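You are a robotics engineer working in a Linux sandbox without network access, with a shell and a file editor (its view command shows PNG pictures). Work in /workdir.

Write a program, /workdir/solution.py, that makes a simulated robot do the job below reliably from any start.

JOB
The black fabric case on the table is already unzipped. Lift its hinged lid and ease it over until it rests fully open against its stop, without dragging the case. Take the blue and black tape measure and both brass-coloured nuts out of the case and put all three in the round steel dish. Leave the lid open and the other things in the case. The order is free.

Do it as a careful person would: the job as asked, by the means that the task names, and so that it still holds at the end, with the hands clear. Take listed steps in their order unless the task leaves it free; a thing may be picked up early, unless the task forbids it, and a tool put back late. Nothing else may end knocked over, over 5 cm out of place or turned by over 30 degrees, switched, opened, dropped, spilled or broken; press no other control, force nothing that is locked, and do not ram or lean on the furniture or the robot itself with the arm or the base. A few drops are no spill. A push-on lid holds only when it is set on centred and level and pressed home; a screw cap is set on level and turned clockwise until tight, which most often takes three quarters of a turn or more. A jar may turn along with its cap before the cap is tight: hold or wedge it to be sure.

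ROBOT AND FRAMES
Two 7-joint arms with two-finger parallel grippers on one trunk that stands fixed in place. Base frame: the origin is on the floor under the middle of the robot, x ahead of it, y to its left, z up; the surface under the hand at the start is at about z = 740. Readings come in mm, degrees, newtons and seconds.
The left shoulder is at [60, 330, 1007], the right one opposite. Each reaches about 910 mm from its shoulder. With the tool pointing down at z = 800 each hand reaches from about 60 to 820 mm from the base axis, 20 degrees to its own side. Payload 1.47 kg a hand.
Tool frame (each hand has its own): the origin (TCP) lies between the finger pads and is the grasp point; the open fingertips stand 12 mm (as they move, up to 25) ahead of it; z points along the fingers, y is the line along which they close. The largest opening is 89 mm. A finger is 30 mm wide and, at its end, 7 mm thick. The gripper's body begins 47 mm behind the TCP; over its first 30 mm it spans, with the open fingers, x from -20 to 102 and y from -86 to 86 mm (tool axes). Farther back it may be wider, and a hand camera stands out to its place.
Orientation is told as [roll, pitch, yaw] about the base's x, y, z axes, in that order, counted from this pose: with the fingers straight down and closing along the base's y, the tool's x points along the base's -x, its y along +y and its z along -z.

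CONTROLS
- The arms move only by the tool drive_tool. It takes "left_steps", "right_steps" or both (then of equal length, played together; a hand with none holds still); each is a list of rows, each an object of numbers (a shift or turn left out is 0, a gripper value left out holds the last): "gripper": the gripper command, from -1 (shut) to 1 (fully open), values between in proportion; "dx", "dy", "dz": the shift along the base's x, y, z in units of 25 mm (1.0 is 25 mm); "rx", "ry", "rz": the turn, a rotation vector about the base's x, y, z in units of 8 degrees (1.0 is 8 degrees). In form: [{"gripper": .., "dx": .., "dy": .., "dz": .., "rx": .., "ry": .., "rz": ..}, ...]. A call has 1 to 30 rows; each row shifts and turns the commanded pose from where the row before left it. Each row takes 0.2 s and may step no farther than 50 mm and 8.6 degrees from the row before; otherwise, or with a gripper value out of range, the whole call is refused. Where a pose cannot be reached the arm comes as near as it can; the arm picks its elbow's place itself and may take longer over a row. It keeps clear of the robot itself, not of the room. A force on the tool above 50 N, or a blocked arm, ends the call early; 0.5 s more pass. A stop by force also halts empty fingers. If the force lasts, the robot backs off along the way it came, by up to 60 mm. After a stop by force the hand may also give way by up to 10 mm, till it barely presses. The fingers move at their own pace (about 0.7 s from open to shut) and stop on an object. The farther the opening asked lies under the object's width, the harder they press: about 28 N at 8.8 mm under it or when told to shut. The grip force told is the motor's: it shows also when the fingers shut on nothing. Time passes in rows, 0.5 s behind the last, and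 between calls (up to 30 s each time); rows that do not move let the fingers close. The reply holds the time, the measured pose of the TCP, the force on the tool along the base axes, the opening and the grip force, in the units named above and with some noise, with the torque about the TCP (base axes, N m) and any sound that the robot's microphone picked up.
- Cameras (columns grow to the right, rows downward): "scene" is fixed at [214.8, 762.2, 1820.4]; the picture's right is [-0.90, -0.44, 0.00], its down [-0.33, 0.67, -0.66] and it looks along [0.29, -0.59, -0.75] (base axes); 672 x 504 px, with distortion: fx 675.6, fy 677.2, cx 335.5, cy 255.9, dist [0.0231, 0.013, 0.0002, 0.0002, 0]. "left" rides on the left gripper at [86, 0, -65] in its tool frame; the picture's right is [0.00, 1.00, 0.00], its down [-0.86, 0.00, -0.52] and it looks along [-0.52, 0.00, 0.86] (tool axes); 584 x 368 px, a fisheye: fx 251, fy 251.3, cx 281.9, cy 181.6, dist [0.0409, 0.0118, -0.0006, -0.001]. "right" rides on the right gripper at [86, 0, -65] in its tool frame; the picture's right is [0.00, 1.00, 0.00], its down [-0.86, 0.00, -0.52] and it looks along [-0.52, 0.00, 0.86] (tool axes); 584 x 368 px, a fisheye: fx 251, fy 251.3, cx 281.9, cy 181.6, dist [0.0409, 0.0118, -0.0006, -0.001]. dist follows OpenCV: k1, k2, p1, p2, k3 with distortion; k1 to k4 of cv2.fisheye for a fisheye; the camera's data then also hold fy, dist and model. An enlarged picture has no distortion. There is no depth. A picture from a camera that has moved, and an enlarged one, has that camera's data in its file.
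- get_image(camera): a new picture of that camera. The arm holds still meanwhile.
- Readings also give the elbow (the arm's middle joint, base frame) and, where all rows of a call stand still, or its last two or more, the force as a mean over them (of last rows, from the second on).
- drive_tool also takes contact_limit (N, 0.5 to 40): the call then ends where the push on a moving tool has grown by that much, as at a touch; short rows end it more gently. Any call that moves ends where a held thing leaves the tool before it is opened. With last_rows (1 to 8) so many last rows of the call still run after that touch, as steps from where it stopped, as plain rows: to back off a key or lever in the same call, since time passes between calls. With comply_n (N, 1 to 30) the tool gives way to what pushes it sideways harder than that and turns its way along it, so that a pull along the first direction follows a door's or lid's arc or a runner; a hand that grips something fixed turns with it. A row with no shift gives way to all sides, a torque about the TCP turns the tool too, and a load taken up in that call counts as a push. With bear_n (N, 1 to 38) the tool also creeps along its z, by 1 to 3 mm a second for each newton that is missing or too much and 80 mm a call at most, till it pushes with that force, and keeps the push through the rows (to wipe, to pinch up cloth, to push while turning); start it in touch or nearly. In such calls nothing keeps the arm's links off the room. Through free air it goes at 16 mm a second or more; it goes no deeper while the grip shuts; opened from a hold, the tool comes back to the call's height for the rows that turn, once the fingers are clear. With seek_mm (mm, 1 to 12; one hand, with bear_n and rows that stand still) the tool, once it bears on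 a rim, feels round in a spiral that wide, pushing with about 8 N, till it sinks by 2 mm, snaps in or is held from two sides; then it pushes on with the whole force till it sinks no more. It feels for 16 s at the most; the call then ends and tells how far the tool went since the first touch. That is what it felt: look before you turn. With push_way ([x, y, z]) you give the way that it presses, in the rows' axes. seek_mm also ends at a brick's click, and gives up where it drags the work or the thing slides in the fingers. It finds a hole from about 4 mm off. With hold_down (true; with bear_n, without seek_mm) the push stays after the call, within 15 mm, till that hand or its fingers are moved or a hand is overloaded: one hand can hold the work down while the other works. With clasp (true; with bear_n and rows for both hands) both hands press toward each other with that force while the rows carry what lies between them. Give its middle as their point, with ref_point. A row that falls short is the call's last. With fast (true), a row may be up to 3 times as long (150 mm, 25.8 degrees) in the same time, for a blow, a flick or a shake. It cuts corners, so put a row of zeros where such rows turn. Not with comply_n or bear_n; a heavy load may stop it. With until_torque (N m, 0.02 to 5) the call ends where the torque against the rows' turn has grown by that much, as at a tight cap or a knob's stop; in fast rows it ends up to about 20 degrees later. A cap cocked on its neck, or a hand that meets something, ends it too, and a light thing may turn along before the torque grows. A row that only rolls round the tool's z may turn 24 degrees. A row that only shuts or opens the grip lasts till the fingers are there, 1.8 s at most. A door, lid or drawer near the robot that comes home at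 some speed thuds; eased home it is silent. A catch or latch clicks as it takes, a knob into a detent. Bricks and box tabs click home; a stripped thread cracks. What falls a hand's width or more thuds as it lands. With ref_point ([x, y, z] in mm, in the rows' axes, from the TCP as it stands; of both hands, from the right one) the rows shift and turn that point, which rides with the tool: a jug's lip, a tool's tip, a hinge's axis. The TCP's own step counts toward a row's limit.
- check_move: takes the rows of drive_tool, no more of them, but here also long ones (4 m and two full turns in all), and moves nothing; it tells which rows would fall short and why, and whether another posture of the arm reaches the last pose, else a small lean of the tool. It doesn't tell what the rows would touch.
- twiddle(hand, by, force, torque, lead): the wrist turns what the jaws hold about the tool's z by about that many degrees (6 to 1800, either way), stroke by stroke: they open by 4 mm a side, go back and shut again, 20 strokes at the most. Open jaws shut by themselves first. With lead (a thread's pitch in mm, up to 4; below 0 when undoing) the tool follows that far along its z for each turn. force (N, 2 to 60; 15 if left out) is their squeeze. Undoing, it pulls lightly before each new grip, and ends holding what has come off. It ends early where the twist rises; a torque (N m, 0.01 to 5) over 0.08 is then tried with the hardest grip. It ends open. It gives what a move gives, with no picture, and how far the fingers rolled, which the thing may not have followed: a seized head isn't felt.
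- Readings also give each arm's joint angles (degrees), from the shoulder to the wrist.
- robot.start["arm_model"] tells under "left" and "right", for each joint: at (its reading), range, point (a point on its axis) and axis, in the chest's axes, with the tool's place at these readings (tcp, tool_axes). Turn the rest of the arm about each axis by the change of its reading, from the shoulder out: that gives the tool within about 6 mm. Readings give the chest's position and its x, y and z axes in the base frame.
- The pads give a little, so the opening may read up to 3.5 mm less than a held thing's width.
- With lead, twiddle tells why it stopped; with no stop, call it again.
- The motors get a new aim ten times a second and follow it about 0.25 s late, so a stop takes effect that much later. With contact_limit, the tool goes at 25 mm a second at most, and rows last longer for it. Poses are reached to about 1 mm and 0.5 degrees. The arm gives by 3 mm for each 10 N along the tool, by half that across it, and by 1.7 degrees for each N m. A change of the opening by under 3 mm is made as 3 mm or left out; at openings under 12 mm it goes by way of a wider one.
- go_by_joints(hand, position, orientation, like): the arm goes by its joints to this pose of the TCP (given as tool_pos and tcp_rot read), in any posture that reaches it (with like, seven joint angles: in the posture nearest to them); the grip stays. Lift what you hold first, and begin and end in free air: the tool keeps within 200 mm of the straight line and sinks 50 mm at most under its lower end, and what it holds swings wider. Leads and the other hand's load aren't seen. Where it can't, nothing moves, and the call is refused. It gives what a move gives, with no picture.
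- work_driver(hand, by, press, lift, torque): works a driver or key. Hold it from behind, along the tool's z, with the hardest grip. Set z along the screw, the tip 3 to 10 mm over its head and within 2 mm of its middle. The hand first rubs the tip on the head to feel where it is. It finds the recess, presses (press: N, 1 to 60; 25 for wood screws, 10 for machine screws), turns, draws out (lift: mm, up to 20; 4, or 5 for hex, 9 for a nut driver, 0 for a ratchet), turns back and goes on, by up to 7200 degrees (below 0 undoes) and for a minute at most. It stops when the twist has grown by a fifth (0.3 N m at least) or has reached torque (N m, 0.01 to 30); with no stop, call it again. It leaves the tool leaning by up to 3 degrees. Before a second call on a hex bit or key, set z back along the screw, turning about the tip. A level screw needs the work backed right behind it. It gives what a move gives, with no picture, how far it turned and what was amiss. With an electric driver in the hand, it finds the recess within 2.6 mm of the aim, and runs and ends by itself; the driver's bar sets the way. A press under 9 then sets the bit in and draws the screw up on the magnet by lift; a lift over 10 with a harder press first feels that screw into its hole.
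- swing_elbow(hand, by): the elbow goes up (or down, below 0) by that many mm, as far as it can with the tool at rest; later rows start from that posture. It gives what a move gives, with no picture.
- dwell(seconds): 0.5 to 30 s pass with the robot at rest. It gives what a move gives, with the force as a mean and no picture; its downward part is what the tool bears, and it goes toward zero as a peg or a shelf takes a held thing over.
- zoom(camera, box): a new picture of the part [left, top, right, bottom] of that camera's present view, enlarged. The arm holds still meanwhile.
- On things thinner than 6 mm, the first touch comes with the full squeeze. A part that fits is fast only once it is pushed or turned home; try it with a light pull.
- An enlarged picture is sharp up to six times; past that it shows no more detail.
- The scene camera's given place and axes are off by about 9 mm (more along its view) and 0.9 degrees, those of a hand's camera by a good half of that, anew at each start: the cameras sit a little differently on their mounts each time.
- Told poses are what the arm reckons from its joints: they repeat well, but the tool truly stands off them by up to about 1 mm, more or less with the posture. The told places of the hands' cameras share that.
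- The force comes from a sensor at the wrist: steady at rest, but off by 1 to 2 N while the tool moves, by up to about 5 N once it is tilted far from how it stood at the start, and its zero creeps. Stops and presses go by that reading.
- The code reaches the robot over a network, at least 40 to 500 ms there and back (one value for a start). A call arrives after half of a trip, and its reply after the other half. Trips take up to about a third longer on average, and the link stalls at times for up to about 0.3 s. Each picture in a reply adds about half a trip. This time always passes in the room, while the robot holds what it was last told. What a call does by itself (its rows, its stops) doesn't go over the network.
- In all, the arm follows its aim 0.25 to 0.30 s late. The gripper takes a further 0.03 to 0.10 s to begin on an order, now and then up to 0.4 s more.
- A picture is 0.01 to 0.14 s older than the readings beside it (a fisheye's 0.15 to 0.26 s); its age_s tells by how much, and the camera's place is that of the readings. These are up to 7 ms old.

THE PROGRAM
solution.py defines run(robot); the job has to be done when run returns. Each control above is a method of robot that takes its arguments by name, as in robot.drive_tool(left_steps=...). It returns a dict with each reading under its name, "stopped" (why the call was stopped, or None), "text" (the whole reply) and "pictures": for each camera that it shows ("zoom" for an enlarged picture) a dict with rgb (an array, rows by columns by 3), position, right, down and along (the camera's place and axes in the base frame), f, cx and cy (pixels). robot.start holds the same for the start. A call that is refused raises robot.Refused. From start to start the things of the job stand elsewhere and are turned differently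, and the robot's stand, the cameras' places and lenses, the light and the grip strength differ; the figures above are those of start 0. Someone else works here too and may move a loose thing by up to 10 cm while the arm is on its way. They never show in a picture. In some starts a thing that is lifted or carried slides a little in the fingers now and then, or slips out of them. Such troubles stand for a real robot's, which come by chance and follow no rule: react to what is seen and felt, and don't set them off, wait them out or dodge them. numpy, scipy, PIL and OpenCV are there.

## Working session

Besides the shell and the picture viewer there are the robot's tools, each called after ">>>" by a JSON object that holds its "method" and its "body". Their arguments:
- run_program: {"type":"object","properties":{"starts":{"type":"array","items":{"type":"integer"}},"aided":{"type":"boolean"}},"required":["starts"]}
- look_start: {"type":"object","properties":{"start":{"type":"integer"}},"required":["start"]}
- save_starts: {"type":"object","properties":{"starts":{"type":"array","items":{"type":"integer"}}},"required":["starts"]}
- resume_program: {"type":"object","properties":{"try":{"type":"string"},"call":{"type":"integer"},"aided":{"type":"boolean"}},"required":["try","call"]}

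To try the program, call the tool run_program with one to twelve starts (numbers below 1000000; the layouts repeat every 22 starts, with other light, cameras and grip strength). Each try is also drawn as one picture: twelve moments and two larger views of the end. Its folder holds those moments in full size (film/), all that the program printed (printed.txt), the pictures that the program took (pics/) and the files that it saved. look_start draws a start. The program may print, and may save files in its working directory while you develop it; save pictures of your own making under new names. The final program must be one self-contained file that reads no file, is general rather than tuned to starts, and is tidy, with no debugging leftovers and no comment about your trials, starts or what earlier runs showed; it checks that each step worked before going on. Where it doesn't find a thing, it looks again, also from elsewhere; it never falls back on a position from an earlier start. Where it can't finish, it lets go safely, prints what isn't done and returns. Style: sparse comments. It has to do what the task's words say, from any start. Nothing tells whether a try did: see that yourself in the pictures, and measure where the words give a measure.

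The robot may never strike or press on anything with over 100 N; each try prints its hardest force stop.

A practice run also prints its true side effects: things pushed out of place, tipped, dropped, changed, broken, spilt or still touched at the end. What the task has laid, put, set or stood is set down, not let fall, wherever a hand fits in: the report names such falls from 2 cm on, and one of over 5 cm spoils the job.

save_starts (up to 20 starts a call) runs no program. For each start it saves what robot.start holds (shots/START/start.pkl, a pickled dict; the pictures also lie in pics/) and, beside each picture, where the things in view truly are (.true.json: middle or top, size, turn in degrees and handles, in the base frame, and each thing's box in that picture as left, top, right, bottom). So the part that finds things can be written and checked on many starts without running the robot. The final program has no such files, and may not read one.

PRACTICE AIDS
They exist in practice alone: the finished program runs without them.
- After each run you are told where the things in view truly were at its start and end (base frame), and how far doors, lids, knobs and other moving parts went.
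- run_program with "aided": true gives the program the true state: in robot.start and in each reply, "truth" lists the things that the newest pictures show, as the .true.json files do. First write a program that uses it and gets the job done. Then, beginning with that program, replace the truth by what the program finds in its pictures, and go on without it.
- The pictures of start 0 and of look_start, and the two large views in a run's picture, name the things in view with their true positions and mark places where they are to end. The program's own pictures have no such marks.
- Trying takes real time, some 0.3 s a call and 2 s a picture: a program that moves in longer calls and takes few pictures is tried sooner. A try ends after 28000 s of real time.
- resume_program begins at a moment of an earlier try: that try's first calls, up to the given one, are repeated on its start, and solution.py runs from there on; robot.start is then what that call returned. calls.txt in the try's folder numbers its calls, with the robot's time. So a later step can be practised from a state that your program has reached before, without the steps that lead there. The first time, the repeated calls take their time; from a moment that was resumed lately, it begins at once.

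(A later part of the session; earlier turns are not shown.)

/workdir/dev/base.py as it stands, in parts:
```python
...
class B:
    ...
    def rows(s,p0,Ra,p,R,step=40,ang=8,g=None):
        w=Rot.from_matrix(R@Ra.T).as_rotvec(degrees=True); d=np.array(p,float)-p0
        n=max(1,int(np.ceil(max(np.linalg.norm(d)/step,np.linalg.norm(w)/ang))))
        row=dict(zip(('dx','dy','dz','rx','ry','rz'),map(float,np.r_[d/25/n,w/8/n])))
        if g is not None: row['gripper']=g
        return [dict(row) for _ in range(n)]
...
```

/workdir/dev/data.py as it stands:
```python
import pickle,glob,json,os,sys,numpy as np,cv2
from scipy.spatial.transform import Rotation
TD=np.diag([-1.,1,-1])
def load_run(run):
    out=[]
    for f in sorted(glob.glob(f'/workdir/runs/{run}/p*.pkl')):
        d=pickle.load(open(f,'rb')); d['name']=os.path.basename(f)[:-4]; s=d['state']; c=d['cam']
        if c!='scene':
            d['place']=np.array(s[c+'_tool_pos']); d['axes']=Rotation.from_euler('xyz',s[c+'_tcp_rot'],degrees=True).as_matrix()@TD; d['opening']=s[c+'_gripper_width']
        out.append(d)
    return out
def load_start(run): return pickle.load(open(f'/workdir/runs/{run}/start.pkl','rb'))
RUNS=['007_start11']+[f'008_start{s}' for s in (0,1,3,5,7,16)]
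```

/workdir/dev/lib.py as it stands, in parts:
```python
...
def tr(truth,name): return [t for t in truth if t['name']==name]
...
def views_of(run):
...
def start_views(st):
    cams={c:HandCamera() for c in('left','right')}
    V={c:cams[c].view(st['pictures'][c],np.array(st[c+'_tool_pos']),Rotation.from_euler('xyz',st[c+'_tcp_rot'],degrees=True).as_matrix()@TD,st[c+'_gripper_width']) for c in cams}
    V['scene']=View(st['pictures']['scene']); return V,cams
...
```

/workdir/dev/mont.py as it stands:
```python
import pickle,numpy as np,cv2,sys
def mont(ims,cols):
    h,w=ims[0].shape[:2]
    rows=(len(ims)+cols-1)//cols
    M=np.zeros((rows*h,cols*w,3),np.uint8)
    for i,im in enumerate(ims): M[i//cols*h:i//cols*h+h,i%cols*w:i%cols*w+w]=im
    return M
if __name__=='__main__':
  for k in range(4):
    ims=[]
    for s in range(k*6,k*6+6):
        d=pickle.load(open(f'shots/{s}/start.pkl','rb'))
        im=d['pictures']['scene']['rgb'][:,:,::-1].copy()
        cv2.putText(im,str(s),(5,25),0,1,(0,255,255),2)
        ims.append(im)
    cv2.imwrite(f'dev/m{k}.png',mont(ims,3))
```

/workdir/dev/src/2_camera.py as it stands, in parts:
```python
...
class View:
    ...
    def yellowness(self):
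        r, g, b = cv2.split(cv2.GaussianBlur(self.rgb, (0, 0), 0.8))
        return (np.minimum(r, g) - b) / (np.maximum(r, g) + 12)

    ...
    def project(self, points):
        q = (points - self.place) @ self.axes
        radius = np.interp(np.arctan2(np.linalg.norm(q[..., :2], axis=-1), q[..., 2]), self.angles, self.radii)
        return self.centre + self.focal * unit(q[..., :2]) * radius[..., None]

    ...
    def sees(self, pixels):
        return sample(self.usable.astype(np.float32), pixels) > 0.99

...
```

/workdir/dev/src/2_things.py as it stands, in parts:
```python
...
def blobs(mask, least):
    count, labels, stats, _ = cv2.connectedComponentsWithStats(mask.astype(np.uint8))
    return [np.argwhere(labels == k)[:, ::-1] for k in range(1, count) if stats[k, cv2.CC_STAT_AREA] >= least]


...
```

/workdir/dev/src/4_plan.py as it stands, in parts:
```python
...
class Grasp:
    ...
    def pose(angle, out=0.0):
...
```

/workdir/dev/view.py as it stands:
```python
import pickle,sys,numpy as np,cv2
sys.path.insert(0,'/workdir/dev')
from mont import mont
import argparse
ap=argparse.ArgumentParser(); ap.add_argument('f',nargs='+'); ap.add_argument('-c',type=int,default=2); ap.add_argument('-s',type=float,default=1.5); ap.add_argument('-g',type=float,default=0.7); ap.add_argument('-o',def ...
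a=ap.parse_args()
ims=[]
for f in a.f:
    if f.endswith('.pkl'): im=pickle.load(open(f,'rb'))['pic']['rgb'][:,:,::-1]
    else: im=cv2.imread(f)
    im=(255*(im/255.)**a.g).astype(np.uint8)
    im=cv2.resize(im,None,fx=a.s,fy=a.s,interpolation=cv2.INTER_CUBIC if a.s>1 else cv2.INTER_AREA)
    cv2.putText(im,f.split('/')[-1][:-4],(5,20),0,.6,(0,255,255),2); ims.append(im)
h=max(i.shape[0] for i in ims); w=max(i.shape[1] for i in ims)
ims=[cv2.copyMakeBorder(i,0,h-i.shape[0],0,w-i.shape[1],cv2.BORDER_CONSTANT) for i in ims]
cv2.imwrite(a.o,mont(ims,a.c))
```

>>> {"method": "run_program", "body": {"starts": [2,4,6,8,9,10,12,13,14,15], "aided": true}}

```text
start 2: the program ran to its end; ended at 215 s after 121 calls; force stops 0; side effects: none; picture: runs/010_start2/film.png
truly, at the start (base frame, mm): case lid middle [776.0, 98.0, 845.0], turned to 49.6 degrees (shut 0.0, open 170.0); tape measure middle [785.0, 139.0, 776.0], turned 10.0 degrees; parts dish middle [463.0, -33.0, 761.0], turned -92.0 degrees; axle nut middle [755.0, 176.0, 748.0], turned -90.0 degrees; axle nut middle [761.0, 100.0, 748.0], turned -70.0 degrees
truly, at the end (base frame, mm): case lid middle [806.0, -40.0, 774.0], turned to 170.0 degrees (shut 0.0, open 170.0); tape measure middle [450.0, -51.0, 787.0], turned -42.0 degrees; parts dish middle [463.0, -33.0, 761.0], turned -92.0 degrees; axle nut middle [492.0, -40.0, 759.0], turned -13.0 degrees; axle nut middle [474.0, 3.0, 759.0], turned -139.0 degrees; plus key middle [616.0, 346.0, 785.0], slid to -0.0 (shut 0.0, open 2.0); power key middle [603.0, 344.0, 771.0], slid to -0.0 (shut 0.0, open 2.0); minus key middle [590.0, 342.0, 757.0], slid to -0.0 (shut 0.0, open 2.0); display lead middle [623.0, 439.0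, 752.0]; handlebar display middle [633.0, 319.0, 767.0], turned -90.0 degrees
truly, parts that move: case lid turns from 0 (shut) to 170 (open) degrees: 49.6 at the start, 49.6 to 170 on the way, 170 at the end; plus key slides from 0 (shut) to 2 (open) mm: -0 at the start, -0 to -0 on the way, -0 at the end; power key slides from 0 (shut) to 2 (open) mm: -0 at the start, -0 to -0 on the way, -0 at the end; minus key slides from 0 (shut) to 2 (open) mm: -0 at the start, -0 to -0 on the way, -0 at the end; zip slider slides from 0 (shut) to 197 (open) mm: 197 at the start, 197 to 197 on the way, 197 at the end; left clamp screw turns from 0 (shut) to 360 (open) degrees: 0 at the start, 0 to 0 on the way, 0 at the end; right clamp screw turns from 0 (shut) to 360 (open) degrees: -0 at the start, -0 to -0 on the way, -0 at the end; cut-off lever turns from 0 (shut) to 26 (open) degrees: -0 at the start, -0 to -0 on the way, -0 at the end
Done: the lid is open and all three things are in the dish.

start 4: the program ran to its end; ended at 251 s after 152 calls; force stops 0; side effects: none; picture: runs/010_start4/film.png
truly, at the start (base frame, mm): case lid middle [726.0, 98.0, 845.0], turned to 49.6 degrees (shut 0.0, open 170.0); tape measure middle [735.0, 139.0, 776.0], turned 10.0 degrees; parts dish middle [384.0, -97.0, 761.0], turned -23.0 degrees; axle nut middle [705.0, 176.0, 748.0], turned -90.0 degrees; axle nut middle [711.0, 100.0, 748.0], turned -70.0 degrees
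truly, at the end (base frame, mm): case lid middle [756.0, -40.0, 774.0], turned to 170.0 degrees (shut 0.0, open 170.0); tape measure middle [365.0, -110.0, 787.0], turned -52.0 degrees; parts dish middle [384.0, -97.0, 761.0], turned -23.0 degrees; axle nut middle [394.0, -63.0, 759.0], turned -82.0 degrees; axle nut middle [411.0, -94.0, 759.0], turned -53.0 degrees; plus key middle [566.0, 346.0, 785.0], slid to -0.0 (shut 0.0, open 2.0); power key middle [553.0, 344.0, 771.0], slid to -0.0 (shut 0.0, open 2.0); minus key middle [540.0, 342.0, 757.0], slid to -0.0 (shut 0.0, open 2.0); display lead middle [573.0, 439.0, 752.0]; handlebar display middle [583.0, 319.0, 767.0], turned -90.0 degrees; throttle grip middle [655.0, 431.0, 760.0], turned to -0.0 degrees (shut 0.0, open 65.0)
truly, parts that move: case lid turns from 0 (shut) to 170 (open) degrees: 49.6 at the start, 49.6 to 170 on the way, 170 at the end; plus key slides from 0 (shut) to 2 (open) mm: -0 at the start, -0 to -0 on the way, -0 at the end; power key slides from 0 (shut) to 2 (open) mm: -0 at the start, -0 to -0 on the way, -0 at the end; minus key slides from 0 (shut) to 2 (open) mm: -0 at the start, -0 to -0 on the way, -0 at the end; throttle grip turns from 0 (shut) to 65 (open) degrees: -0 at the start, -0 to -0 on the way, -0 at the end; zip slider slides from 0 (shut) to 197 (open) mm: 197 at the start, 197 to 197 on the way, 197 at the end; right clamp band turns from 0 (shut) to 15 (open) degrees: 0 at the start, 0 to 0 on the way, 0 at the end; left clamp screw turns from 0 (shut) to 360 (open) degrees: 0 at the start, 0 to 0 on the way, 0 at the end
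the nut is not where it was
the nut slipped out of the fingers
Done: the lid is open and all three things are in the dish.

start 6: the program ran to its end; ended at 227 s after 125 calls; force stops 0; side effects: none; picture: runs/010_start6/film.png
truly, at the start (base frame, mm): case lid middle [726.0, 98.0, 845.0], turned to 49.6 degrees (shut 0.0, open 170.0); tape measure middle [735.0, 139.0, 776.0], turned 10.0 degrees; parts dish middle [367.0, -63.0, 761.0], turned 29.0 degrees; axle nut middle [705.0, 176.0, 748.0], turned -90.0 degrees; axle nut middle [711.0, 100.0, 748.0], turned -70.0 degrees; plus key middle [566.0, 346.0, 785.0], slid to -0.0 (shut 0.0, open 2.0); handlebar display middle [583.0, 319.0, 767.0], turned -90.0 degrees
truly, at the end (base frame, mm): case lid middle [756.0, -40.0, 774.0], turned to 170.0 degrees (shut 0.0, open 170.0); tape measure middle [348.0, -76.0, 787.0], turned -52.0 degrees; parts dish middle [367.0, -63.0, 761.0], turned 29.0 degrees; axle nut middle [370.0, -26.0, 759.0], turned -172.0 degrees; axle nut middle [394.0, -60.0, 759.0], turned -53.0 degrees; plus key middle [566.0, 346.0, 785.0], slid to -0.0 (shut 0.0, open 2.0); power key middle [553.0, 344.0, 771.0], slid to -0.0 (shut 0.0, open 2.0); minus key middle [540.0, 342.0, 757.0], slid to -0.0 (shut 0.0, open 2.0); display lead middle [573.0, 439.0, 752.0]; handlebar display middle [583.0, 319.0, 767.0], turned -90.0 degrees; throttle grip middle [655.0, 431.0, 760.0], turned to -0.0 degrees (shut 0.0, open 65.0)
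truly, parts that move: case lid turns from 0 (shut) to 170 (open) degrees: 49.6 at the start, 49.6 to 170 on the way, 170 at the end; plus key slides from 0 (shut) to 2 (open) mm: -0 at the start, -0 to -0 on the way, -0 at the end; throttle grip turns from 0 (shut) to 65 (open) degrees: -0 at the start, -0 to -0 on the way, -0 at the end; power key slides from 0 (shut) to 2 (open) mm: -0 at the start, -0 to -0 on the way, -0 at the end; minus key slides from 0 (shut) to 2 (open) mm: -0 at the start, -0 to -0 on the way, -0 at the end; zip slider slides from 0 (shut) to 197 (open) mm: 197 at the start, 197 to 197 on the way, 197 at the end; right clamp screw turns from 0 (shut) to 360 (open) degrees: -0 at the start, -0 to -0 on the way, -0 at the end; right clamp band turns from 0 (shut) to 15 (open) degrees: 0 at the start, 0 to 0 on the way, 0 at the end
Done: the lid is open and all three things are in the dish.

start 8: the program ran to its end; ended at 233 s after 122 calls; force stops 0; side effects: none; picture: runs/010_start8/film.png
truly, at the start (base frame, mm): case lid middle [776.0, 98.0, 845.0], turned to 49.6 degrees (shut 0.0, open 170.0); tape measure middle [785.0, 139.0, 776.0], turned 10.0 degrees; parts dish middle [509.0, 107.0, 761.0], turned 96.0 degrees; axle nut middle [755.0, 176.0, 748.0], turned -90.0 degrees; axle nut middle [761.0, 100.0, 748.0], turned -70.0 degrees; plus key middle [616.0, 346.0, 785.0], slid to -0.0 (shut 0.0, open 2.0); power key middle [603.0, 344.0, 771.0], slid to -0.0 (shut 0.0, open 2.0); minus key middle [590.0, 342.0, 757.0], slid to -0.0 (shut 0.0, open 2.0); handlebar display middle [633.0, 319.0, 767.0], turned -90.0 degrees
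truly, at the end (base frame, mm): case lid middle [806.0, -40.0, 774.0], turned to 170.0 degrees (shut 0.0, open 170.0); tape measure middle [499.0, 84.0, 787.0], turned -27.0 degrees; parts dish middle [509.0, 107.0, 761.0], turned 96.0 degrees; axle nut middle [536.0, 114.0, 759.0], turned -177.0 degrees; axle nut middle [499.0, 145.0, 759.0], turned -132.0 degrees; plus key middle [616.0, 346.0, 785.0], slid to -0.0 (shut 0.0, open 2.0); power key middle [603.0, 344.0, 771.0], slid to -0.0 (shut 0.0, open 2.0); minus key middle [590.0, 342.0, 757.0], slid to -0.0 (shut 0.0, open 2.0); display lead middle [623.0, 439.0, 752.0]; handlebar display middle [633.0, 319.0, 767.0], turned -90.0 degrees
truly, parts that move: case lid turns from 0 (shut) to 170 (open) degrees: 49.6 at the start, 49.6 to 170 on the way, 170 at the end; plus key slides from 0 (shut) to 2 (open) mm: -0 at the start, -0 to -0 on the way, -0 at the end; power key slides from 0 (shut) to 2 (open) mm: -0 at the start, -0 to -0 on the way, -0 at the end; minus key slides from 0 (shut) to 2 (open) mm: -0 at the start, -0 to -0 on the way, -0 at the end; right clamp screw turns from 0 (shut) to 360 (open) degrees: -0 at the start, -0 to -0 on the way, -0 at the end; left clamp screw turns from 0 (shut) to 360 (open) degrees: 0 at the start, 0 to 0 on the way, 0 at the end; zip slider slides from 0 (shut) to 197 (open) mm: 197 at the start, 197 to 197 on the way, 197 at the end; right clamp band turns from 0 (shut) to 15 (open) degrees: 0 at the start, 0 to 0 on the way, 0 at the end
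Done: the lid is open and all three things are in the dish.

start 9: the program ran to its end; ended at 235 s after 123 calls; force stops 0; side effects: none; picture: runs/010_start9/film.png
truly, at the start (base frame, mm): case lid middle [776.0, 98.0, 845.0], turned to 49.6 degrees (shut 0.0, open 170.0); tape measure middle [785.0, 139.0, 776.0], turned 10.0 degrees; parts dish middle [430.0, 116.0, 761.0], turned 18.0 degrees; axle nut middle [755.0, 176.0, 748.0], turned -90.0 degrees; axle nut middle [761.0, 100.0, 748.0], turned -70.0 degrees
truly, at the end (base frame, mm): case lid middle [806.0, -40.0, 774.0], turned to 170.0 degrees (shut 0.0, open 170.0); tape measure middle [421.0, 94.0, 787.0], turned -30.0 degrees; parts dish middle [430.0, 116.0, 761.0], turned 18.0 degrees; axle nut middle [462.0, 124.0, 759.0], turned 163.0 degrees; axle nut middle [424.0, 155.0, 759.0], turned -135.0 degrees; plus key middle [616.0, 346.0, 785.0], slid to -0.0 (shut 0.0, open 2.0); power key middle [603.0, 344.0, 771.0], slid to -0.0 (shut 0.0, open 2.0); minus key middle [590.0, 342.0, 757.0], slid to -0.0 (shut 0.0, open 2.0); display lead middle [623.0, 439.0, 752.0]; handlebar display middle [633.0, 319.0, 767.0], turned -90.0 degrees
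truly, parts that move: case lid turns from 0 (shut) to 170 (open) degrees: 49.6 at the start, 49.6 to 170 on the way, 170 at the end; minus key slides from 0 (shut) to 2 (open) mm: -0 at the start, -0 to -0 on the way, -0 at the end; power key slides from 0 (shut) to 2 (open) mm: -0 at the start, -0 to -0 on the way, -0 at the end; plus key slides from 0 (shut) to 2 (open) mm: -0 at the start, -0 to -0 on the way, -0 at the end; right clamp screw turns from 0 (shut) to 360 (open) degrees: -0 at the start, -0 to -0 on the way, -0 at the end; zip slider slides from 0 (shut) to 197 (open) mm: 197 at the start, 197 to 197 on the way, 197 at the end; right clamp band turns from 0 (shut) to 15 (open) degrees: 0 at the start, 0 to 0 on the way, 0 at the end; left clamp screw turns from 0 (shut) to 360 (open) degrees: 0 at the start, 0 to 0 on the way, 0 at the end
Done: the lid is open and all three things are in the dish.

start 10: the program ran to its end; ended at 358 s after 176 calls; force stops 0; side effects: none; picture: runs/010_start10/film.png
truly, at the start (base frame, mm): case lid middle [726.0, 99.0, 845.0], turned to 49.6 degrees (shut 0.0, open 170.0); tape measure middle [735.0, 140.0, 776.0], turned 10.0 degrees; parts dish middle [282.0, 58.0, 761.0], turned 103.0 degrees; axle nut middle [705.0, 176.0, 748.0], turned -90.0 degrees; axle nut middle [711.0, 101.0, 748.0], turned -70.0 degrees
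truly, at the end (base frame, mm): case lid middle [756.0, -40.0, 774.0], turned to 170.0 degrees (shut 0.0, open 170.0); tape measure middle [263.0, 44.0, 787.0], turned -51.0 degrees; parts dish middle [282.0, 58.0, 761.0], turned 103.0 degrees; axle nut middle [312.0, 49.0, 759.0], turned 158.0 degrees; axle nut middle [294.0, 91.0, 759.0], turned -172.0 degrees; plus key middle [566.0, 346.0, 785.0], slid to -0.0 (shut 0.0, open 2.0); power key middle [553.0, 344.0, 771.0], slid to -0.0 (shut 0.0, open 2.0); minus key middle [540.0, 343.0, 757.0], slid to -0.0 (shut 0.0, open 2.0); display lead middle [573.0, 439.0, 752.0]; handlebar display middle [583.0, 319.0, 767.0], turned -90.0 degrees; throttle grip middle [654.0, 431.0, 760.0], turned to -0.0 degrees (shut 0.0, open 65.0)
truly, parts that move: case lid turns from 0 (shut) to 170 (open) degrees: 49.6 at the start, 49.6 to 170 on the way, 170 at the end; minus key slides from 0 (shut) to 2 (open) mm: -0 at the start, -0 to -0 on the way, -0 at the end; power key slides from 0 (shut) to 2 (open) mm: -0 at the start, -0 to -0 on the way, -0 at the end; zip slider slides from 0 (shut) to 197 (open) mm: 197 at the start, 197 to 197 on the way, 197 at the end; right clamp screw turns from 0 (shut) to 360 (open) degrees: -0 at the start, -0 to -0 on the way, -0 at the end; right clamp band turns from 0 (shut) to 15 (open) degrees: 0 at the start, 0 to 0 on the way, 0 at the end; plus key slides from 0 (shut) to 2 (open) mm: -0 at the start, -0 to -0 on the way, -0 at the end; throttle grip turns from 0 (shut) to 65 (open) degrees: -0 at the start, -0 to -0 on the way, -0 at the end
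the nut found no room in the dish
Done: the lid is open and all three things are in the dish.

start 12: the program ran to its end; ended at 243 s after 122 calls; force stops 0; side effects: none; picture: runs/010_start12/film.png
truly, at the start (base frame, mm): case lid middle [776.0, 98.0, 845.0], turned to 49.6 degrees (shut 0.0, open 170.0); tape measure middle [785.0, 139.0, 776.0], turned 10.0 degrees; parts dish middle [366.0, 28.0, 761.0], turned -18.0 degrees; axle nut middle [755.0, 176.0, 748.0], turned -90.0 degrees; axle nut middle [761.0, 100.0, 748.0], turned -70.0 degrees; handlebar display middle [633.0, 319.0, 767.0], turned -90.0 degrees
truly, at the end (base frame, mm): case lid middle [806.0, -40.0, 774.0], turned to 170.0 degrees (shut 0.0, open 170.0); tape measure middle [348.0, 9.0, 787.0], turned -45.0 degrees; parts dish middle [366.0, 28.0, 761.0], turned -18.0 degrees; axle nut middle [399.0, 25.0, 759.0], turned -75.0 degrees; axle nut middle [376.0, 61.0, 759.0], turned -151.0 degrees; plus key middle [616.0, 346.0, 785.0], slid to -0.0 (shut 0.0, open 2.0); power key middle [603.0, 344.0, 771.0], slid to -0.0 (shut 0.0, open 2.0); minus key middle [590.0, 342.0, 757.0], slid to -0.0 (shut 0.0, open 2.0); display lead middle [623.0, 439.0, 752.0]; handlebar display middle [633.0, 319.0, 767.0], turned -90.0 degrees
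truly, parts that move: case lid turns from 0 (shut) to 170 (open) degrees: 49.6 at the start, 49.6 to 170 on the way, 170 at the end; minus key slides from 0 (shut) to 2 (open) mm: -0 at the start, -0 to -0 on the way, -0 at the end; power key slides from 0 (shut) to 2 (open) mm: -0 at the start, -0 to -0 on the way, -0 at the end; plus key slides from 0 (shut) to 2 (open) mm: -0 at the start, -0 to -0 on the way, -0 at the end; zip slider slides from 0 (shut) to 197 (open) mm: 197 at the start, 197 to 197 on the way, 197 at the end; right clamp screw turns from 0 (shut) to 360 (open) degrees: -0 at the start, -0 to -0 on the way, -0 at the end; right clamp band turns from 0 (shut) to 15 (open) degrees: 0 at the start, 0 to 0 on the way, 0 at the end; left clamp screw turns from 0 (shut) to 360 (open) degrees: 0 at the start, 0 to 0 on the way, 0 at the end
Done: the lid is open and all three things are in the dish.

start 13: the program ran to its end; ended at 247 s after 165 calls; force stops 0; side effects: none; picture: runs/010_start13/film.png
truly, at the start (base frame, mm): case lid middle [776.0, 98.0, 845.0], turned to 49.6 degrees (shut 0.0, open 170.0); tape measure middle [785.0, 139.0, 776.0], turned 10.0 degrees; parts dish middle [412.0, -7.0, 761.0], turned 14.0 degrees; axle nut middle [755.0, 176.0, 748.0], turned -90.0 degrees; axle nut middle [761.0, 100.0, 748.0], turned -70.0 degrees
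truly, at the end (base frame, mm): case lid middle [806.0, -40.0, 774.0], turned to 170.0 degrees (shut 0.0, open 170.0); tape measure middle [430.0, 9.0, 787.0], turned -44.0 degrees; parts dish middle [412.0, -7.0, 761.0], turned 14.0 degrees; axle nut middle [413.0, -39.0, 759.0], turned -30.0 degrees; axle nut middle [373.0, -14.0, 759.0], turned -20.0 degrees; plus key middle [616.0, 346.0, 785.0], slid to -0.0 (shut 0.0, open 2.0); power key middle [603.0, 344.0, 771.0], slid to -0.0 (shut 0.0, open 2.0); minus key middle [590.0, 342.0, 757.0], slid to -0.0 (shut 0.0, open 2.0); display lead middle [623.0, 439.0, 752.0]; handlebar display middle [633.0, 319.0, 767.0], turned -90.0 degrees
truly, parts that move: case lid turns from 0 (shut) to 170 (open) degrees: 49.6 at the start, 49.6 to 170 on the way, 170 at the end; power key slides from 0 (shut) to 2 (open) mm: -0 at the start, -0 to -0 on the way, -0 at the end; minus key slides from 0 (shut) to 2 (open) mm: -0 at the start, -0 to -0 on the way, -0 at the end; right clamp band turns from 0 (shut) to 15 (open) degrees: 0 at the start, 0 to 0 on the way, 0 at the end; plus key slides from 0 (shut) to 2 (open) mm: -0 at the start, -0 to -0 on the way, -0 at the end; zip slider slides from 0 (shut) to 197 (open) mm: 197 at the start, 197 to 197 on the way, 197 at the end; right clamp screw turns from 0 (shut) to 360 (open) degrees: -0 at the start, -0 to -0 on the way, -0 at the end; left clamp screw turns from 0 (shut) to 360 (open) degrees: 0 at the start, 0 to 0 on the way, 0 at the end
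the nut is not where it was
the nut is not where it was
the nut is not where it was
the nut is not where it was
Done: the lid is open and all three things are in the dish.

start 14: the program ran to its end; ended at 247 s after 133 calls; force stops 0; side effects: none; picture: runs/010_start14/film.png
truly, at the start (base frame, mm): case lid middle [776.0, 98.0, 845.0], turned to 49.6 degrees (shut 0.0, open 170.0); tape measure middle [785.0, 139.0, 776.0], turned 10.0 degrees; parts dish middle [397.0, 80.0, 761.0], turned 47.0 degrees; axle nut middle [755.0, 176.0, 748.0], turned -90.0 degrees; axle nut middle [761.0, 100.0, 748.0], turned -70.0 degrees
truly, at the end (base frame, mm): case lid middle [806.0, -40.0, 774.0], turned to 170.0 degrees (shut 0.0, open 170.0); tape measure middle [383.0, 61.0, 787.0], turned -36.0 degrees; parts dish middle [397.0, 80.0, 761.0], turned 47.0 degrees; axle nut middle [399.0, 115.0, 759.0], turned -157.0 degrees; axle nut middle [428.0, 79.0, 759.0], turned 142.0 degrees; plus key middle [616.0, 346.0, 785.0], slid to -0.0 (shut 0.0, open 2.0); power key middle [603.0, 344.0, 771.0], slid to -0.0 (shut 0.0, open 2.0); minus key middle [590.0, 342.0, 757.0], slid to -0.0 (shut 0.0, open 2.0); display lead middle [623.0, 439.0, 752.0]; handlebar display middle [633.0, 319.0, 767.0], turned -90.0 degrees
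truly, parts that move: case lid turns from 0 (shut) to 170 (open) degrees: 49.6 at the start, 49.6 to 170 on the way, 170 at the end; minus key slides from 0 (shut) to 2 (open) mm: -0 at the start, -0 to -0 on the way, -0 at the end; power key slides from 0 (shut) to 2 (open) mm: -0 at the start, -0 to -0 on the way, -0 at the end; plus key slides from 0 (shut) to 2 (open) mm: -0 at the start, -0 to -0 on the way, -0 at the end; right clamp screw turns from 0 (shut) to 360 (open) degrees: -0 at the start, -0 to -0 on the way, -0 at the end; zip slider slides from 0 (shut) to 197 (open) mm: 197 at the start, 197 to 197 on the way, 197 at the end; right clamp band turns from 0 (shut) to 15 (open) degrees: 0 at the start, 0 to 0 on the way, 0 at the end; left clamp screw turns from 0 (shut) to 360 (open) degrees: 0 at the start, 0 to 0 on the way, 0 at the end
the nut is not where it was
Done: the lid is open and all three things are in the dish.

start 15: the program ran to its end; ended at 236 s after 123 calls; force stops 0; side effects: none; picture: runs/010_start15/film.png
truly, at the start (base frame, mm): case lid middle [726.0, 99.0, 845.0], turned to 49.6 degrees (shut 0.0, open 170.0); tape measure middle [735.0, 140.0, 776.0], turned 10.0 degrees; parts dish middle [375.0, 130.0, 761.0], turned 46.0 degrees; axle nut middle [705.0, 176.0, 748.0], turned -90.0 degrees; axle nut middle [711.0, 101.0, 748.0], turned -70.0 degrees
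truly, at the end (base frame, mm): case lid middle [756.0, -40.0, 774.0], turned to 170.0 degrees (shut 0.0, open 170.0); tape measure middle [362.0, 107.0, 787.0], turned -32.0 degrees; parts dish middle [375.0, 130.0, 761.0], turned 46.0 degrees; axle nut middle [404.0, 139.0, 759.0], turned -47.0 degrees; axle nut middle [365.0, 165.0, 759.0], turned -138.0 degrees; plus key middle [566.0, 346.0, 785.0], slid to -0.0 (shut 0.0, open 2.0); power key middle [553.0, 344.0, 771.0], slid to -0.0 (shut 0.0, open 2.0); minus key middle [540.0, 343.0, 757.0], slid to -0.0 (shut 0.0, open 2.0); display lead middle [573.0, 439.0, 752.0]; handlebar display middle [583.0, 319.0, 767.0], turned -90.0 degrees; throttle grip middle [654.0, 431.0, 760.0], turned to -0.0 degrees (shut 0.0, open 65.0)
truly, parts that move: case lid turns from 0 (shut) to 170 (open) degrees: 49.6 at the start, 49.6 to 170 on the way, 170 at the end; minus key slides from 0 (shut) to 2 (open) mm: -0 at the start, -0 to -0 on the way, -0 at the end; power key slides from 0 (shut) to 2 (open) mm: -0 at the start, -0 to -0 on the way, -0 at the end; plus key slides from 0 (shut) to 2 (open) mm: -0 at the start, -0 to -0 on the way, -0 at the end; right clamp screw turns from 0 (shut) to 360 (open) degrees: -0 at the start, -0 to -0 on the way, -0 at the end; zip slider slides from 0 (shut) to 197 (open) mm: 197 at the start, 197 to 197 on the way, 197 at the end; right clamp band turns from 0 (shut) to 15 (open) degrees: 0 at the start, 0 to 0 on the way, 0 at the end; throttle grip turns from 0 (shut) to 65 (open) degrees: -0 at the start, -0 to -0 on the way, -0 at the end
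Done: the lid is open and all three things are in the dish.
```

```bash
cd /workdir; cat > dev/lg.sh <<'E'
#!/bin/bash
# lg.sh run from to
grep -v "TRUTH \(kit\|spoke\|magnet\|zip\)" /workdir/runs/$1/log.txt | sed 's/  */ /g; s/ [0-9.]*s$//; s/; the commanded pose.*//; s/\(search_dish \[\[[^]]*\], [0-9.]*\]\).*/\1/' | cut -c1-170 | awk -v a="$2" -v b="$3" '/^ PIC /{n=$2} n>=a && n<=b'
E
chmod +x dev/lg.sh; grep -n "SAY" runs/010_start10/log.txt; dev/lg.sh 010_start10 17 23; echo ======; dev/lg.sh 010_start13 13 40 | grep -v "^\[" | grep -v "search_dish\|fit_dish\|track_case"
```

```text
197:SAY the nut found no room in the dish
286:SAY Done: the lid is open and all three things are in the dish.
 PIC 17 left set_down-look_over_dish
 TRUTH axle nut [312.0, 60.0, 841.0] -66.0 1 [835.0, 847.0]
 search_dish [[[286.1, 59.1], 0.61]
 fit_dish Fit([283.8, 59.4] s0.80)
 plan_set_down [[293.4, 88.5, 779.3], .., nut[293.8, 89.4, 759.0]]
[set_down] t173.2 left [293.0, 89.0, 860.5] [-0.4, 0.0, 69.5] F[-0.3, 0.1, 0.4] w19.2 q[153.4, 43.0, -67.1]
[set_down] t178.1 left [293.2, 89.2, 782.7] [-0.3, 0.0, 69.6] F[-0.5, 0.2, 0.2] w19.2 q[156.8, 25.9, -64.9]
[set_down] t180.2 left [293.5, 89.0, 779.6] [-0.4, 0.0, 69.6] F[-0.6, 0.0, 0.7] w19.2 q[156.8, 25.2, -64.7] stopped in row 6 (left hand): TOUCH
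 lower 0.25
[set_down] t181.8 left [293.5, 89.0, 779.6] [-0.4, 0.0, 69.6] F[-0.6, 0.1, 0.5] w29.6 q[156.8, 25.2, -64.7]
[set_down] t183.9 left [292.6, 89.4, 865.1] [-0.4, 0.0, 69.6] F[-0.2, 0.3, 0.4] w29.6 q[153.1, 44.0, -67.2]
[take_stock] t185.0 left [292.8, 88.8, 879.8] [-0.4, 0.0, 69.6] F[0.0, 0.2, 0.7] w29.6 q[151.9, 47.1, -67.3]
[take_stock] t187.7 left [246.9, 104.4, 919.4] [0.3, 20.1, 130.0] F[-0.3, -0.1, 0.3] w88.8 q[171.3, 42.6, -15.8]
 PIC 18 left take_stock
 TRUTH axle nut [294.0, 91.0, 759.0] -172.0 0 [754.0, 765.0]
 search_dish [[[287.8, 59.4], 0.88]
 fit_dish Fit([285.6, 59.2] s0.93)
 tape [tape[265.3, 46.4, 787.0] n-141 z[0.0, 1.0, 0.0], 0.95]
 nuts_in [[nut[296.8, 92.1, 759.0], True]]
 stock None [tape[265.3, 46.4, 787.0] n-141 z[0.0, 1.0, 0.0], nut[296.8, 92.1, 759.0]]
[find_in_case-look_at] t193.0 left [662.9, 158.1, 919.0] [-0.3, 19.8, 163.9] F[-0.3, -0.4, 1.0] w88.8 q[106.1, 34.3, 3.3]
 PIC 19 left find_in_case-look_at
 track_case Fit([720.1, 142.7, 11.9, 169.5] s0.79)
 nuts_in [[nut[707.1, 177.9, 748.5], True]]
 nuts_in [[nut[707.1, 177.9, 748.5], True]]
 plan_grasp Grasp([707.1, 177.9, 768.5] swing[0.0, -0.0, 0.0] head-13 o44 c1.0 False)
[pick_up] t196.6 left [707.4, 177.9, 843.7] [0.0, -0.2, 166.9] F[-0.1, 0.0, 0.8] w44.5 q[69.7, 64.2, 2.5]
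 PIC 20 left pick_up
 nuts_in [[nut[707.9, 178.0, 748.5], True]]
[pick_up] t199.9 left [707.5, 178.7, 793.2] [0.0, -0.2, 166.9] F[-0.2, 0.5, 0.8] w44.5 q[71.8, 58.5, 2.6]
 PIC 21 left pick_up
 nuts_in [[nut[707.7, 178.0, 748.5], True]]
[pick_up-close_on] t203.6 left [707.7, 178.5, 771.8] [0.1, -0.1, 166.5] F[-0.3, 0.2, 0.4] w44.5 q[72.3, 56.1, 2.2]
[pick_up-close_on] t206.5 left [707.9, 178.6, 766.4] [0.1, -0.1, 166.5] F[-0.4, 0.1, 1.0] w44.5 q[72.3, 55.6, 2.2] stopped in row 10 (left hand): TOUCH
 lower -2.14
[pick_up-close_on] t207.7 left [707.7, 178.5, 768.6] [0.1, -0.1, 166.5] F[-0.7, 0.3, 0.5] w44.5 q[72.3, 55.8, 2.3]
 PIC 22 left pick_up-close_on
 nuts_in [[nut[707.7, 177.7, 748.5], True]]
[pick_up-close_on] t211.2 left [707.8, 178.5, 768.5] [0.1, -0.1, 166.5] F[-0.5, 0.2, 0.6] w21.1 q[72.3, 55.8, 2.3]
[pick_up] t212.6 left [707.6, 178.6, 783.2] [0.1, -0.1, 166.4] F[-0.7, 0.2, 0.3] w21.1 q[72.3, 57.2, 2.2]
 plan_set_down [[311.6, 45.3, 779.0], .., nut[311.6, 45.2, 759.0]]
[set_down] t214.6 left [707.3, 178.2, 860.3] [0.1, -0.1, 166.4] F[-0.7, 0.2, 0.1] w21.1 q[68.8, 66.2, 1.8]
[set_down] t219.3 left [312.0, 45.6, 860.9] [-0.1, -0.1, -155.0] F[-0.4, 0.1, -0.1] w21.1 q[144.3, 43.4, 70.8]
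 PIC 23 left set_down-look_over_dish
 TRUTH axle nut [309.0, 44.0, 841.0] -51.0 0 [835.0, 846.0]
 search_dish [[[285.6, 61.2], 0.61]
 fit_dish Fit([283.8, 60.2] s0.83)
 tape [tape[244.4, 69.0, 787.0] n136 z[0.0, 1.0, 0.0], 0.80]
 nuts_in [[nut[297.2, 93.2, 759.0], True]]
 plan_set_down [[297.8, 42.2, 779.1], .., nut[297.8, 42.2, 759.1]]
[set_down] t224.7 left [298.3, 41.8, 859.6] [-0.2, 0.1, 129.6] F[-0.2, 0.1, 0.1] w21.1 q[145.8, 42.8, -1.9]
======
 PIC 13 left find_in_case-look_at
 nuts_in [[nut[761.3, 99.8, 748.5], True], [nut[755.1, 174.5, 748.5], True]]
 nuts_in [[nut[761.3, 99.8, 748.5], True], [nut[755.1, 174.5, 748.5], True]]
 plan_grasp Grasp([762.5, 98.6, 771.4] swing[-9.0, -8.0, 0.0] head-48 o44 c4.3 False)
 PIC 14 left pick_up
 nuts_in [[nut[761.7, 99.3, 748.5], True]]
 PIC 15 left pick_up
 nuts_in [[nut[761.5, 99.3, 748.5], True]]
 lower -1.75
 PIC 16 left pick_up-close_on
 nuts_in [[nut[761.8, 99.5, 748.5], True]]
 plan_set_down [[376.1, -17.9, 782.3], .., nut[374.2, -18.6, 759.0]]
 PIC 17 left set_down-look_over_dish
 TRUTH axle nut [373.0, -18.0, 840.0] -5.0 1 [834.0, 845.0]
 tape [tape[430.0, 10.0, 787.0] n-134 z[0.0, 1.0, 0.0], 0.97]
 plan_set_down [[376.7, -13.7, 782.4], .., nut[374.7, -13.7, 759.1]]
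 lower 0.30
 PIC 18 left take_stock
 TRUTH axle nut [373.0, -14.0, 759.0] -20.0 0 [754.0, 765.0]
 tape [tape[429.9, 7.9, 787.0] n-133 z[0.0, 1.0, 0.0], 0.95]
 nuts_in [[nut[373.7, -15.2, 759.0], True]]
 stock None [tape[429.9, 7.9, 787.0] n-133 z[0.0, 1.0, 0.0], nut[373.7, -15.2, 759.0]]
 PIC 19 left find_in_case-look_at
 nuts_in [[nut[755.3, 174.4, 748.5], True]]
 nuts_in [[nut[755.3, 174.4, 748.5], True]]
 plan_grasp Grasp([755.9, 174.3, 769.6] swing[-1.0, -4.0, 0.0] head-13 o44 c1.4 False)
 PIC 20 left pick_up
 nuts_in [[nut[756.3, 175.4, 748.5], True]]
 PIC 21 left pick_up
 nuts_in []
SAY the nut is not where it was
 PIC 22 left find_in_case-look_at
 nuts_in [[nut[755.5, 174.4, 748.5], True]]
 nuts_in [[nut[755.5, 174.4, 748.5], True]]
 plan_grasp Grasp([756.1, 174.3, 769.6] swing[-1.0, -4.0, 0.0] head-13 o44 c1.7 False)
 PIC 23 left pick_up
 nuts_in [[nut[756.2, 175.4, 748.5], True]]
 PIC 24 left pick_up
 nuts_in []
SAY the nut is not where it was
 PIC 25 left find_in_case-look_at
 nuts_in [[nut[755.6, 174.3, 748.5], True]]
 nuts_in [[nut[755.6, 174.3, 748.5], True]]
 plan_grasp Grasp([756.2, 174.2, 769.6] swing[-1.0, -4.0, 0.0] head-13 o44 c1.8 False)
 PIC 26 left pick_up
 nuts_in [[nut[756.3, 175.1, 748.5], True]]
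 PIC 27 left pick_up
 nuts_in []
SAY the nut is not where it was
 PIC 28 left find_in_case-look_at
 nuts_in [[nut[755.6, 174.3, 748.5], True]]
 nuts_in [[nut[755.6, 174.3, 748.5], True]]
 plan_grasp Grasp([756.2, 174.2, 769.6] swing[-1.0, -4.0, 0.0] head-13 o44 c1.6 False)
 PIC 29 left pick_up
 nuts_in [[nut[756.1, 175.3, 748.5], True]]
 PIC 30 left pick_up
 nuts_in []
SAY the nut is not where it was
 PIC 31 left find_in_case-look_at
 nuts_in [[nut[755.6, 174.2, 748.5], True]]
 nuts_in [[nut[755.6, 174.2, 748.5], True]]
 plan_grasp Grasp([756.2, 174.1, 769.6] swing[-1.0, -4.0, 0.0] head-13 o44 c1.6 False)
 PIC 32 left pick_up
 nuts_in [[nut[756.1, 175.2, 748.5], True]]
 PIC 33 left pick_up
 nuts_in [[nut[756.3, 175.6, 748.5], True]]
 lower -1.60
 PIC 34 left pick_up-close_on
 nuts_in [[nut[756.4, 175.6, 748.5], True]]
 plan_set_down [[415.0, -38.2, 780.6], .., nut[414.5, -38.7, 759.0]]
 PIC 35 left set_down-look_over_dish
 TRUTH axle nut [413.0, -41.0, 839.0] -30.0 0 [834.0, 845.0]
 tape [tape[429.2, 9.1, 787.0] n-134 z[0.0, 1.0, 0.0], 0.95]
 nuts_in [[nut[373.1, -14.7, 759.0], True]]
 plan_set_down [[414.9, -36.8, 780.6], .., nut[414.4, -37.4, 759.0]]
 lower 0.36
 PIC 36 left take_stock
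 TRUTH axle nut [413.0, -39.0, 759.0] -30.0 0 [754.0, 765.0]
 tape [tape[429.8, 8.1, 787.0] n-134 z[0.0, 1.0, 0.0], 0.96]
 nuts_in [[nut[414.1, -40.2, 759.0], True], [nut[373.5, -15.2, 759.0], True]]
 stock None [tape[429.8, 8.1, 787.0] n-134 z[0.0, 1.0, 0.0], nut[414.1, -40.2, 759.0], nut[373.5, -15.2, 759.0]]
 PIC 37 left find_in_case-look_at
 nuts_in []
 PIC 38 left check_lid-look_at
 PIC 39 left take_stock
 tape [tape[429.9, 8.2, 787.0] n-133 z[0.0, 1.0, 0.0], 0.96]
 nuts_in [[nut[414.1, -40.0, 759.0], True], [nut[373.6, -14.9, 759.0], True]]
 stock None [tape[429.9, 8.2, 787.0] n-133 z[0.0, 1.0, 0.0], nut[414.1, -40.0, 759.0], nut[373.6, -14.9, 759.0]]
SAY Done: the lid is open and all three things are in the dish.
```

```bash
cd /workdir; dev/lg.sh 010_start10 23 29 | grep -v "search_dish\|fit_dish\|nuts_in\|TRUTH" | cut -c1-130; python3 dev/view.py runs/010_start13/p{19,20,21}_*.pkl runs/010_start10/p{23,24,25}_*.pkl -c 3 -s 1.0 -g 0.8
cd dev; cat > t_y.py <<'E'
from lib import *
import sys
runs=sorted(os.path.basename(d) for d in glob.glob('/workdir/runs/0[01]*') if glob.glob(d+'/p01*.pkl') and os.path.basename(d)>='008')
for run in runs:
    P=views_of(run); rows=[]; plug=[]
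    for p in P:
        v=p['view']; y=v.yellowness()
        for t in tr(p['truth'],'axle nut'):
            px=v.project(np.array(t['centre'],float)); d=np.linalg.norm(v.place-t['centre'])
            if d>330 or not v.sees(px[None])[0]: continue
            for b in blobs((y>0.21)&(v.usable>0),8):
                if np.linalg.norm(b.mean(0)-px)<6*v.focal[0]/d: rows.append((np.percentile(y[b[:,1],b[:,0]],80),d,p['name']))
    a=np.array([r[0] for r in rows]); st=load_start(run); V,c=start_views(st)
    print(run,len(a),np.percentile(a,[0,10,50,90,100]).round(3),max(rows)[1:],np.round(c['left'].casts[0],3))
E
python3 t_y.py
```

```text
 PIC 23 left set_down-look_over_dish
 tape [tape[244.4, 69.0, 787.0] n136 z[0.0, 1.0, 0.0], 0.80]
 plan_set_down [[297.8, 42.2, 779.1], .., nut[297.8, 42.2, 759.1]]
[set_down] t224.7 left [298.3, 41.8, 859.6] [-0.2, 0.1, 129.6] F[-0.2, 0.1, 0.1] w21.1 q[145.8, 42.8, -1.9]
 PIC 24 left set_down-look_over_dish
 tape [tape[264.2, 45.2, 787.0] n-140 z[0.0, 1.0, 0.0], 0.92]
 plan_set_down [[309.4, 44.4, 779.1], .., nut[309.4, 44.5, 759.1]]
[set_down] t230.0 left [309.6, 44.4, 860.0] [-0.1, -0.1, -155.7] F[-0.3, 0.3, 0.0] w21.1 q[144.5, 43.3, 70.2]
 PIC 25 left set_down-look_over_dish
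 tape [tape[243.5, 72.6, 787.0] n127 z[0.0, 1.0, 0.0], 0.81]
 plan_set_down [[297.8, 41.9, 779.0], .., nut[297.8, 42.0, 759.0]]
[set_down] t235.3 left [296.8, 41.9, 859.1] [-0.2, 0.1, 129.9] F[-0.2, 0.4, 0.3] w21.1 q[146.0, 42.8, -1.8]
 PIC 26 left set_down-look_over_dish
 tape [tape[263.7, 45.6, 787.0] n-140 z[0.0, 1.0, 0.0], 0.93]
 plan_set_down [[309.3, 44.5, 779.1], .., nut[309.3, 44.5, 759.1]]
[set_down] t240.6 left [309.0, 44.5, 860.9] [-0.1, -0.1, -155.8] F[-0.5, 0.2, 0.0] w21.1 q[144.5, 43.4, 69.8]
 PIC 27 left set_down-look_over_dish
 tape [tape[239.5, 69.4, 787.0] n133 z[0.0, 1.0, 0.0], 0.77]
 plan_set_down [[297.8, 42.0, 779.0], .., nut[297.8, 42.0, 759.0]]
[set_down] t245.8 left [297.7, 41.9, 860.7] [-0.1, 0.1, 129.9] F[-0.2, 0.4, -0.1] w21.1 q[145.8, 43.1, -2.1]
 PIC 28 left set_down-look_over_dish
 tape [tape[263.6, 45.9, 787.0] n-140 z[0.0, 1.0, 0.0], 0.94]
[put_back] t252.6 left [707.0, 178.4, 860.9] [-0.2, 0.1, 166.1] F[-0.1, 0.5, 0.1] w21.1 q[69.3, 65.7, -2.4]
[put_back] t258.1 left [707.2, 178.0, 770.5] [0.1, -0.2, 166.6] F[-0.4, 0.4, 0.3] w21.1 q[72.3, 56.1, -2.2]
[put_back] t260.3 left [707.5, 177.9, 768.1] [0.1, -0.2, 166.6] F[-0.2, 0.4, 1.0] w21.1 q[72.2, 55.9, -2.2] stopped in row 7 (left
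 lower -0.40
[put_back] t261.9 left [707.4, 177.9, 768.1] [0.1, -0.2, 166.6] F[-0.4, 0.3, 0.5] w31.2 q[72.2, 55.9, -2.2]
[put_back] t264.0 left [706.7, 178.0, 852.8] [0.1, -0.3, 166.6] F[-0.3, 0.3, 0.5] w31.2 q[69.3, 65.4, -1.9]
SAY the nut found no room in the dish
[find_in_case-look_at] t265.2 left [707.5, 178.5, 881.2] [0.1, -0.1, 166.5] F[-0.2, -0.1, 0.7] w31.2 q[66.9, 69.0, -1.8]
[find_in_case-look_at] t266.7 left [663.1, 157.9, 918.9] [0.4, 19.9, 164.1] F[0.1, 0.7, 0.6] w88.8 q[106.2, 34.0, -1.8]
 PIC 29 left find_in_case-look_at
 track_case Fit([720.5, 142.8, 11.9, 169.5] s0.78)
 plan_grasp Grasp([707.1, 177.7, 768.5] swing[0.0, -0.0, 0.0] head-13 o44 c2.3 False)
[pick_up] t270.7 left [707.1, 178.2, 843.2] [-0.3, 0.0, 167.0] F[-0.4, 0.5, 0.4] w44.0 q[70.3, 63.7, -1.1]Traceback (most recent call last):
  File "/workdir/dev/t_y.py", line 5, in <module>
    P=views_of(run); rows=[]; plug=[]
  File "/workdir/dev/lib.py", line 29, in views_of
    p['view']=cams[c].view(p['pic'],p['place'],p['axes'],p['opening']); p['mount']=cams[c].mount; p['sup']=cams[c].support
                                                                                                           ^^^^^^^^^^^^^^^
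AttributeError: 'HandCamera' object has no attribute 'support'
```

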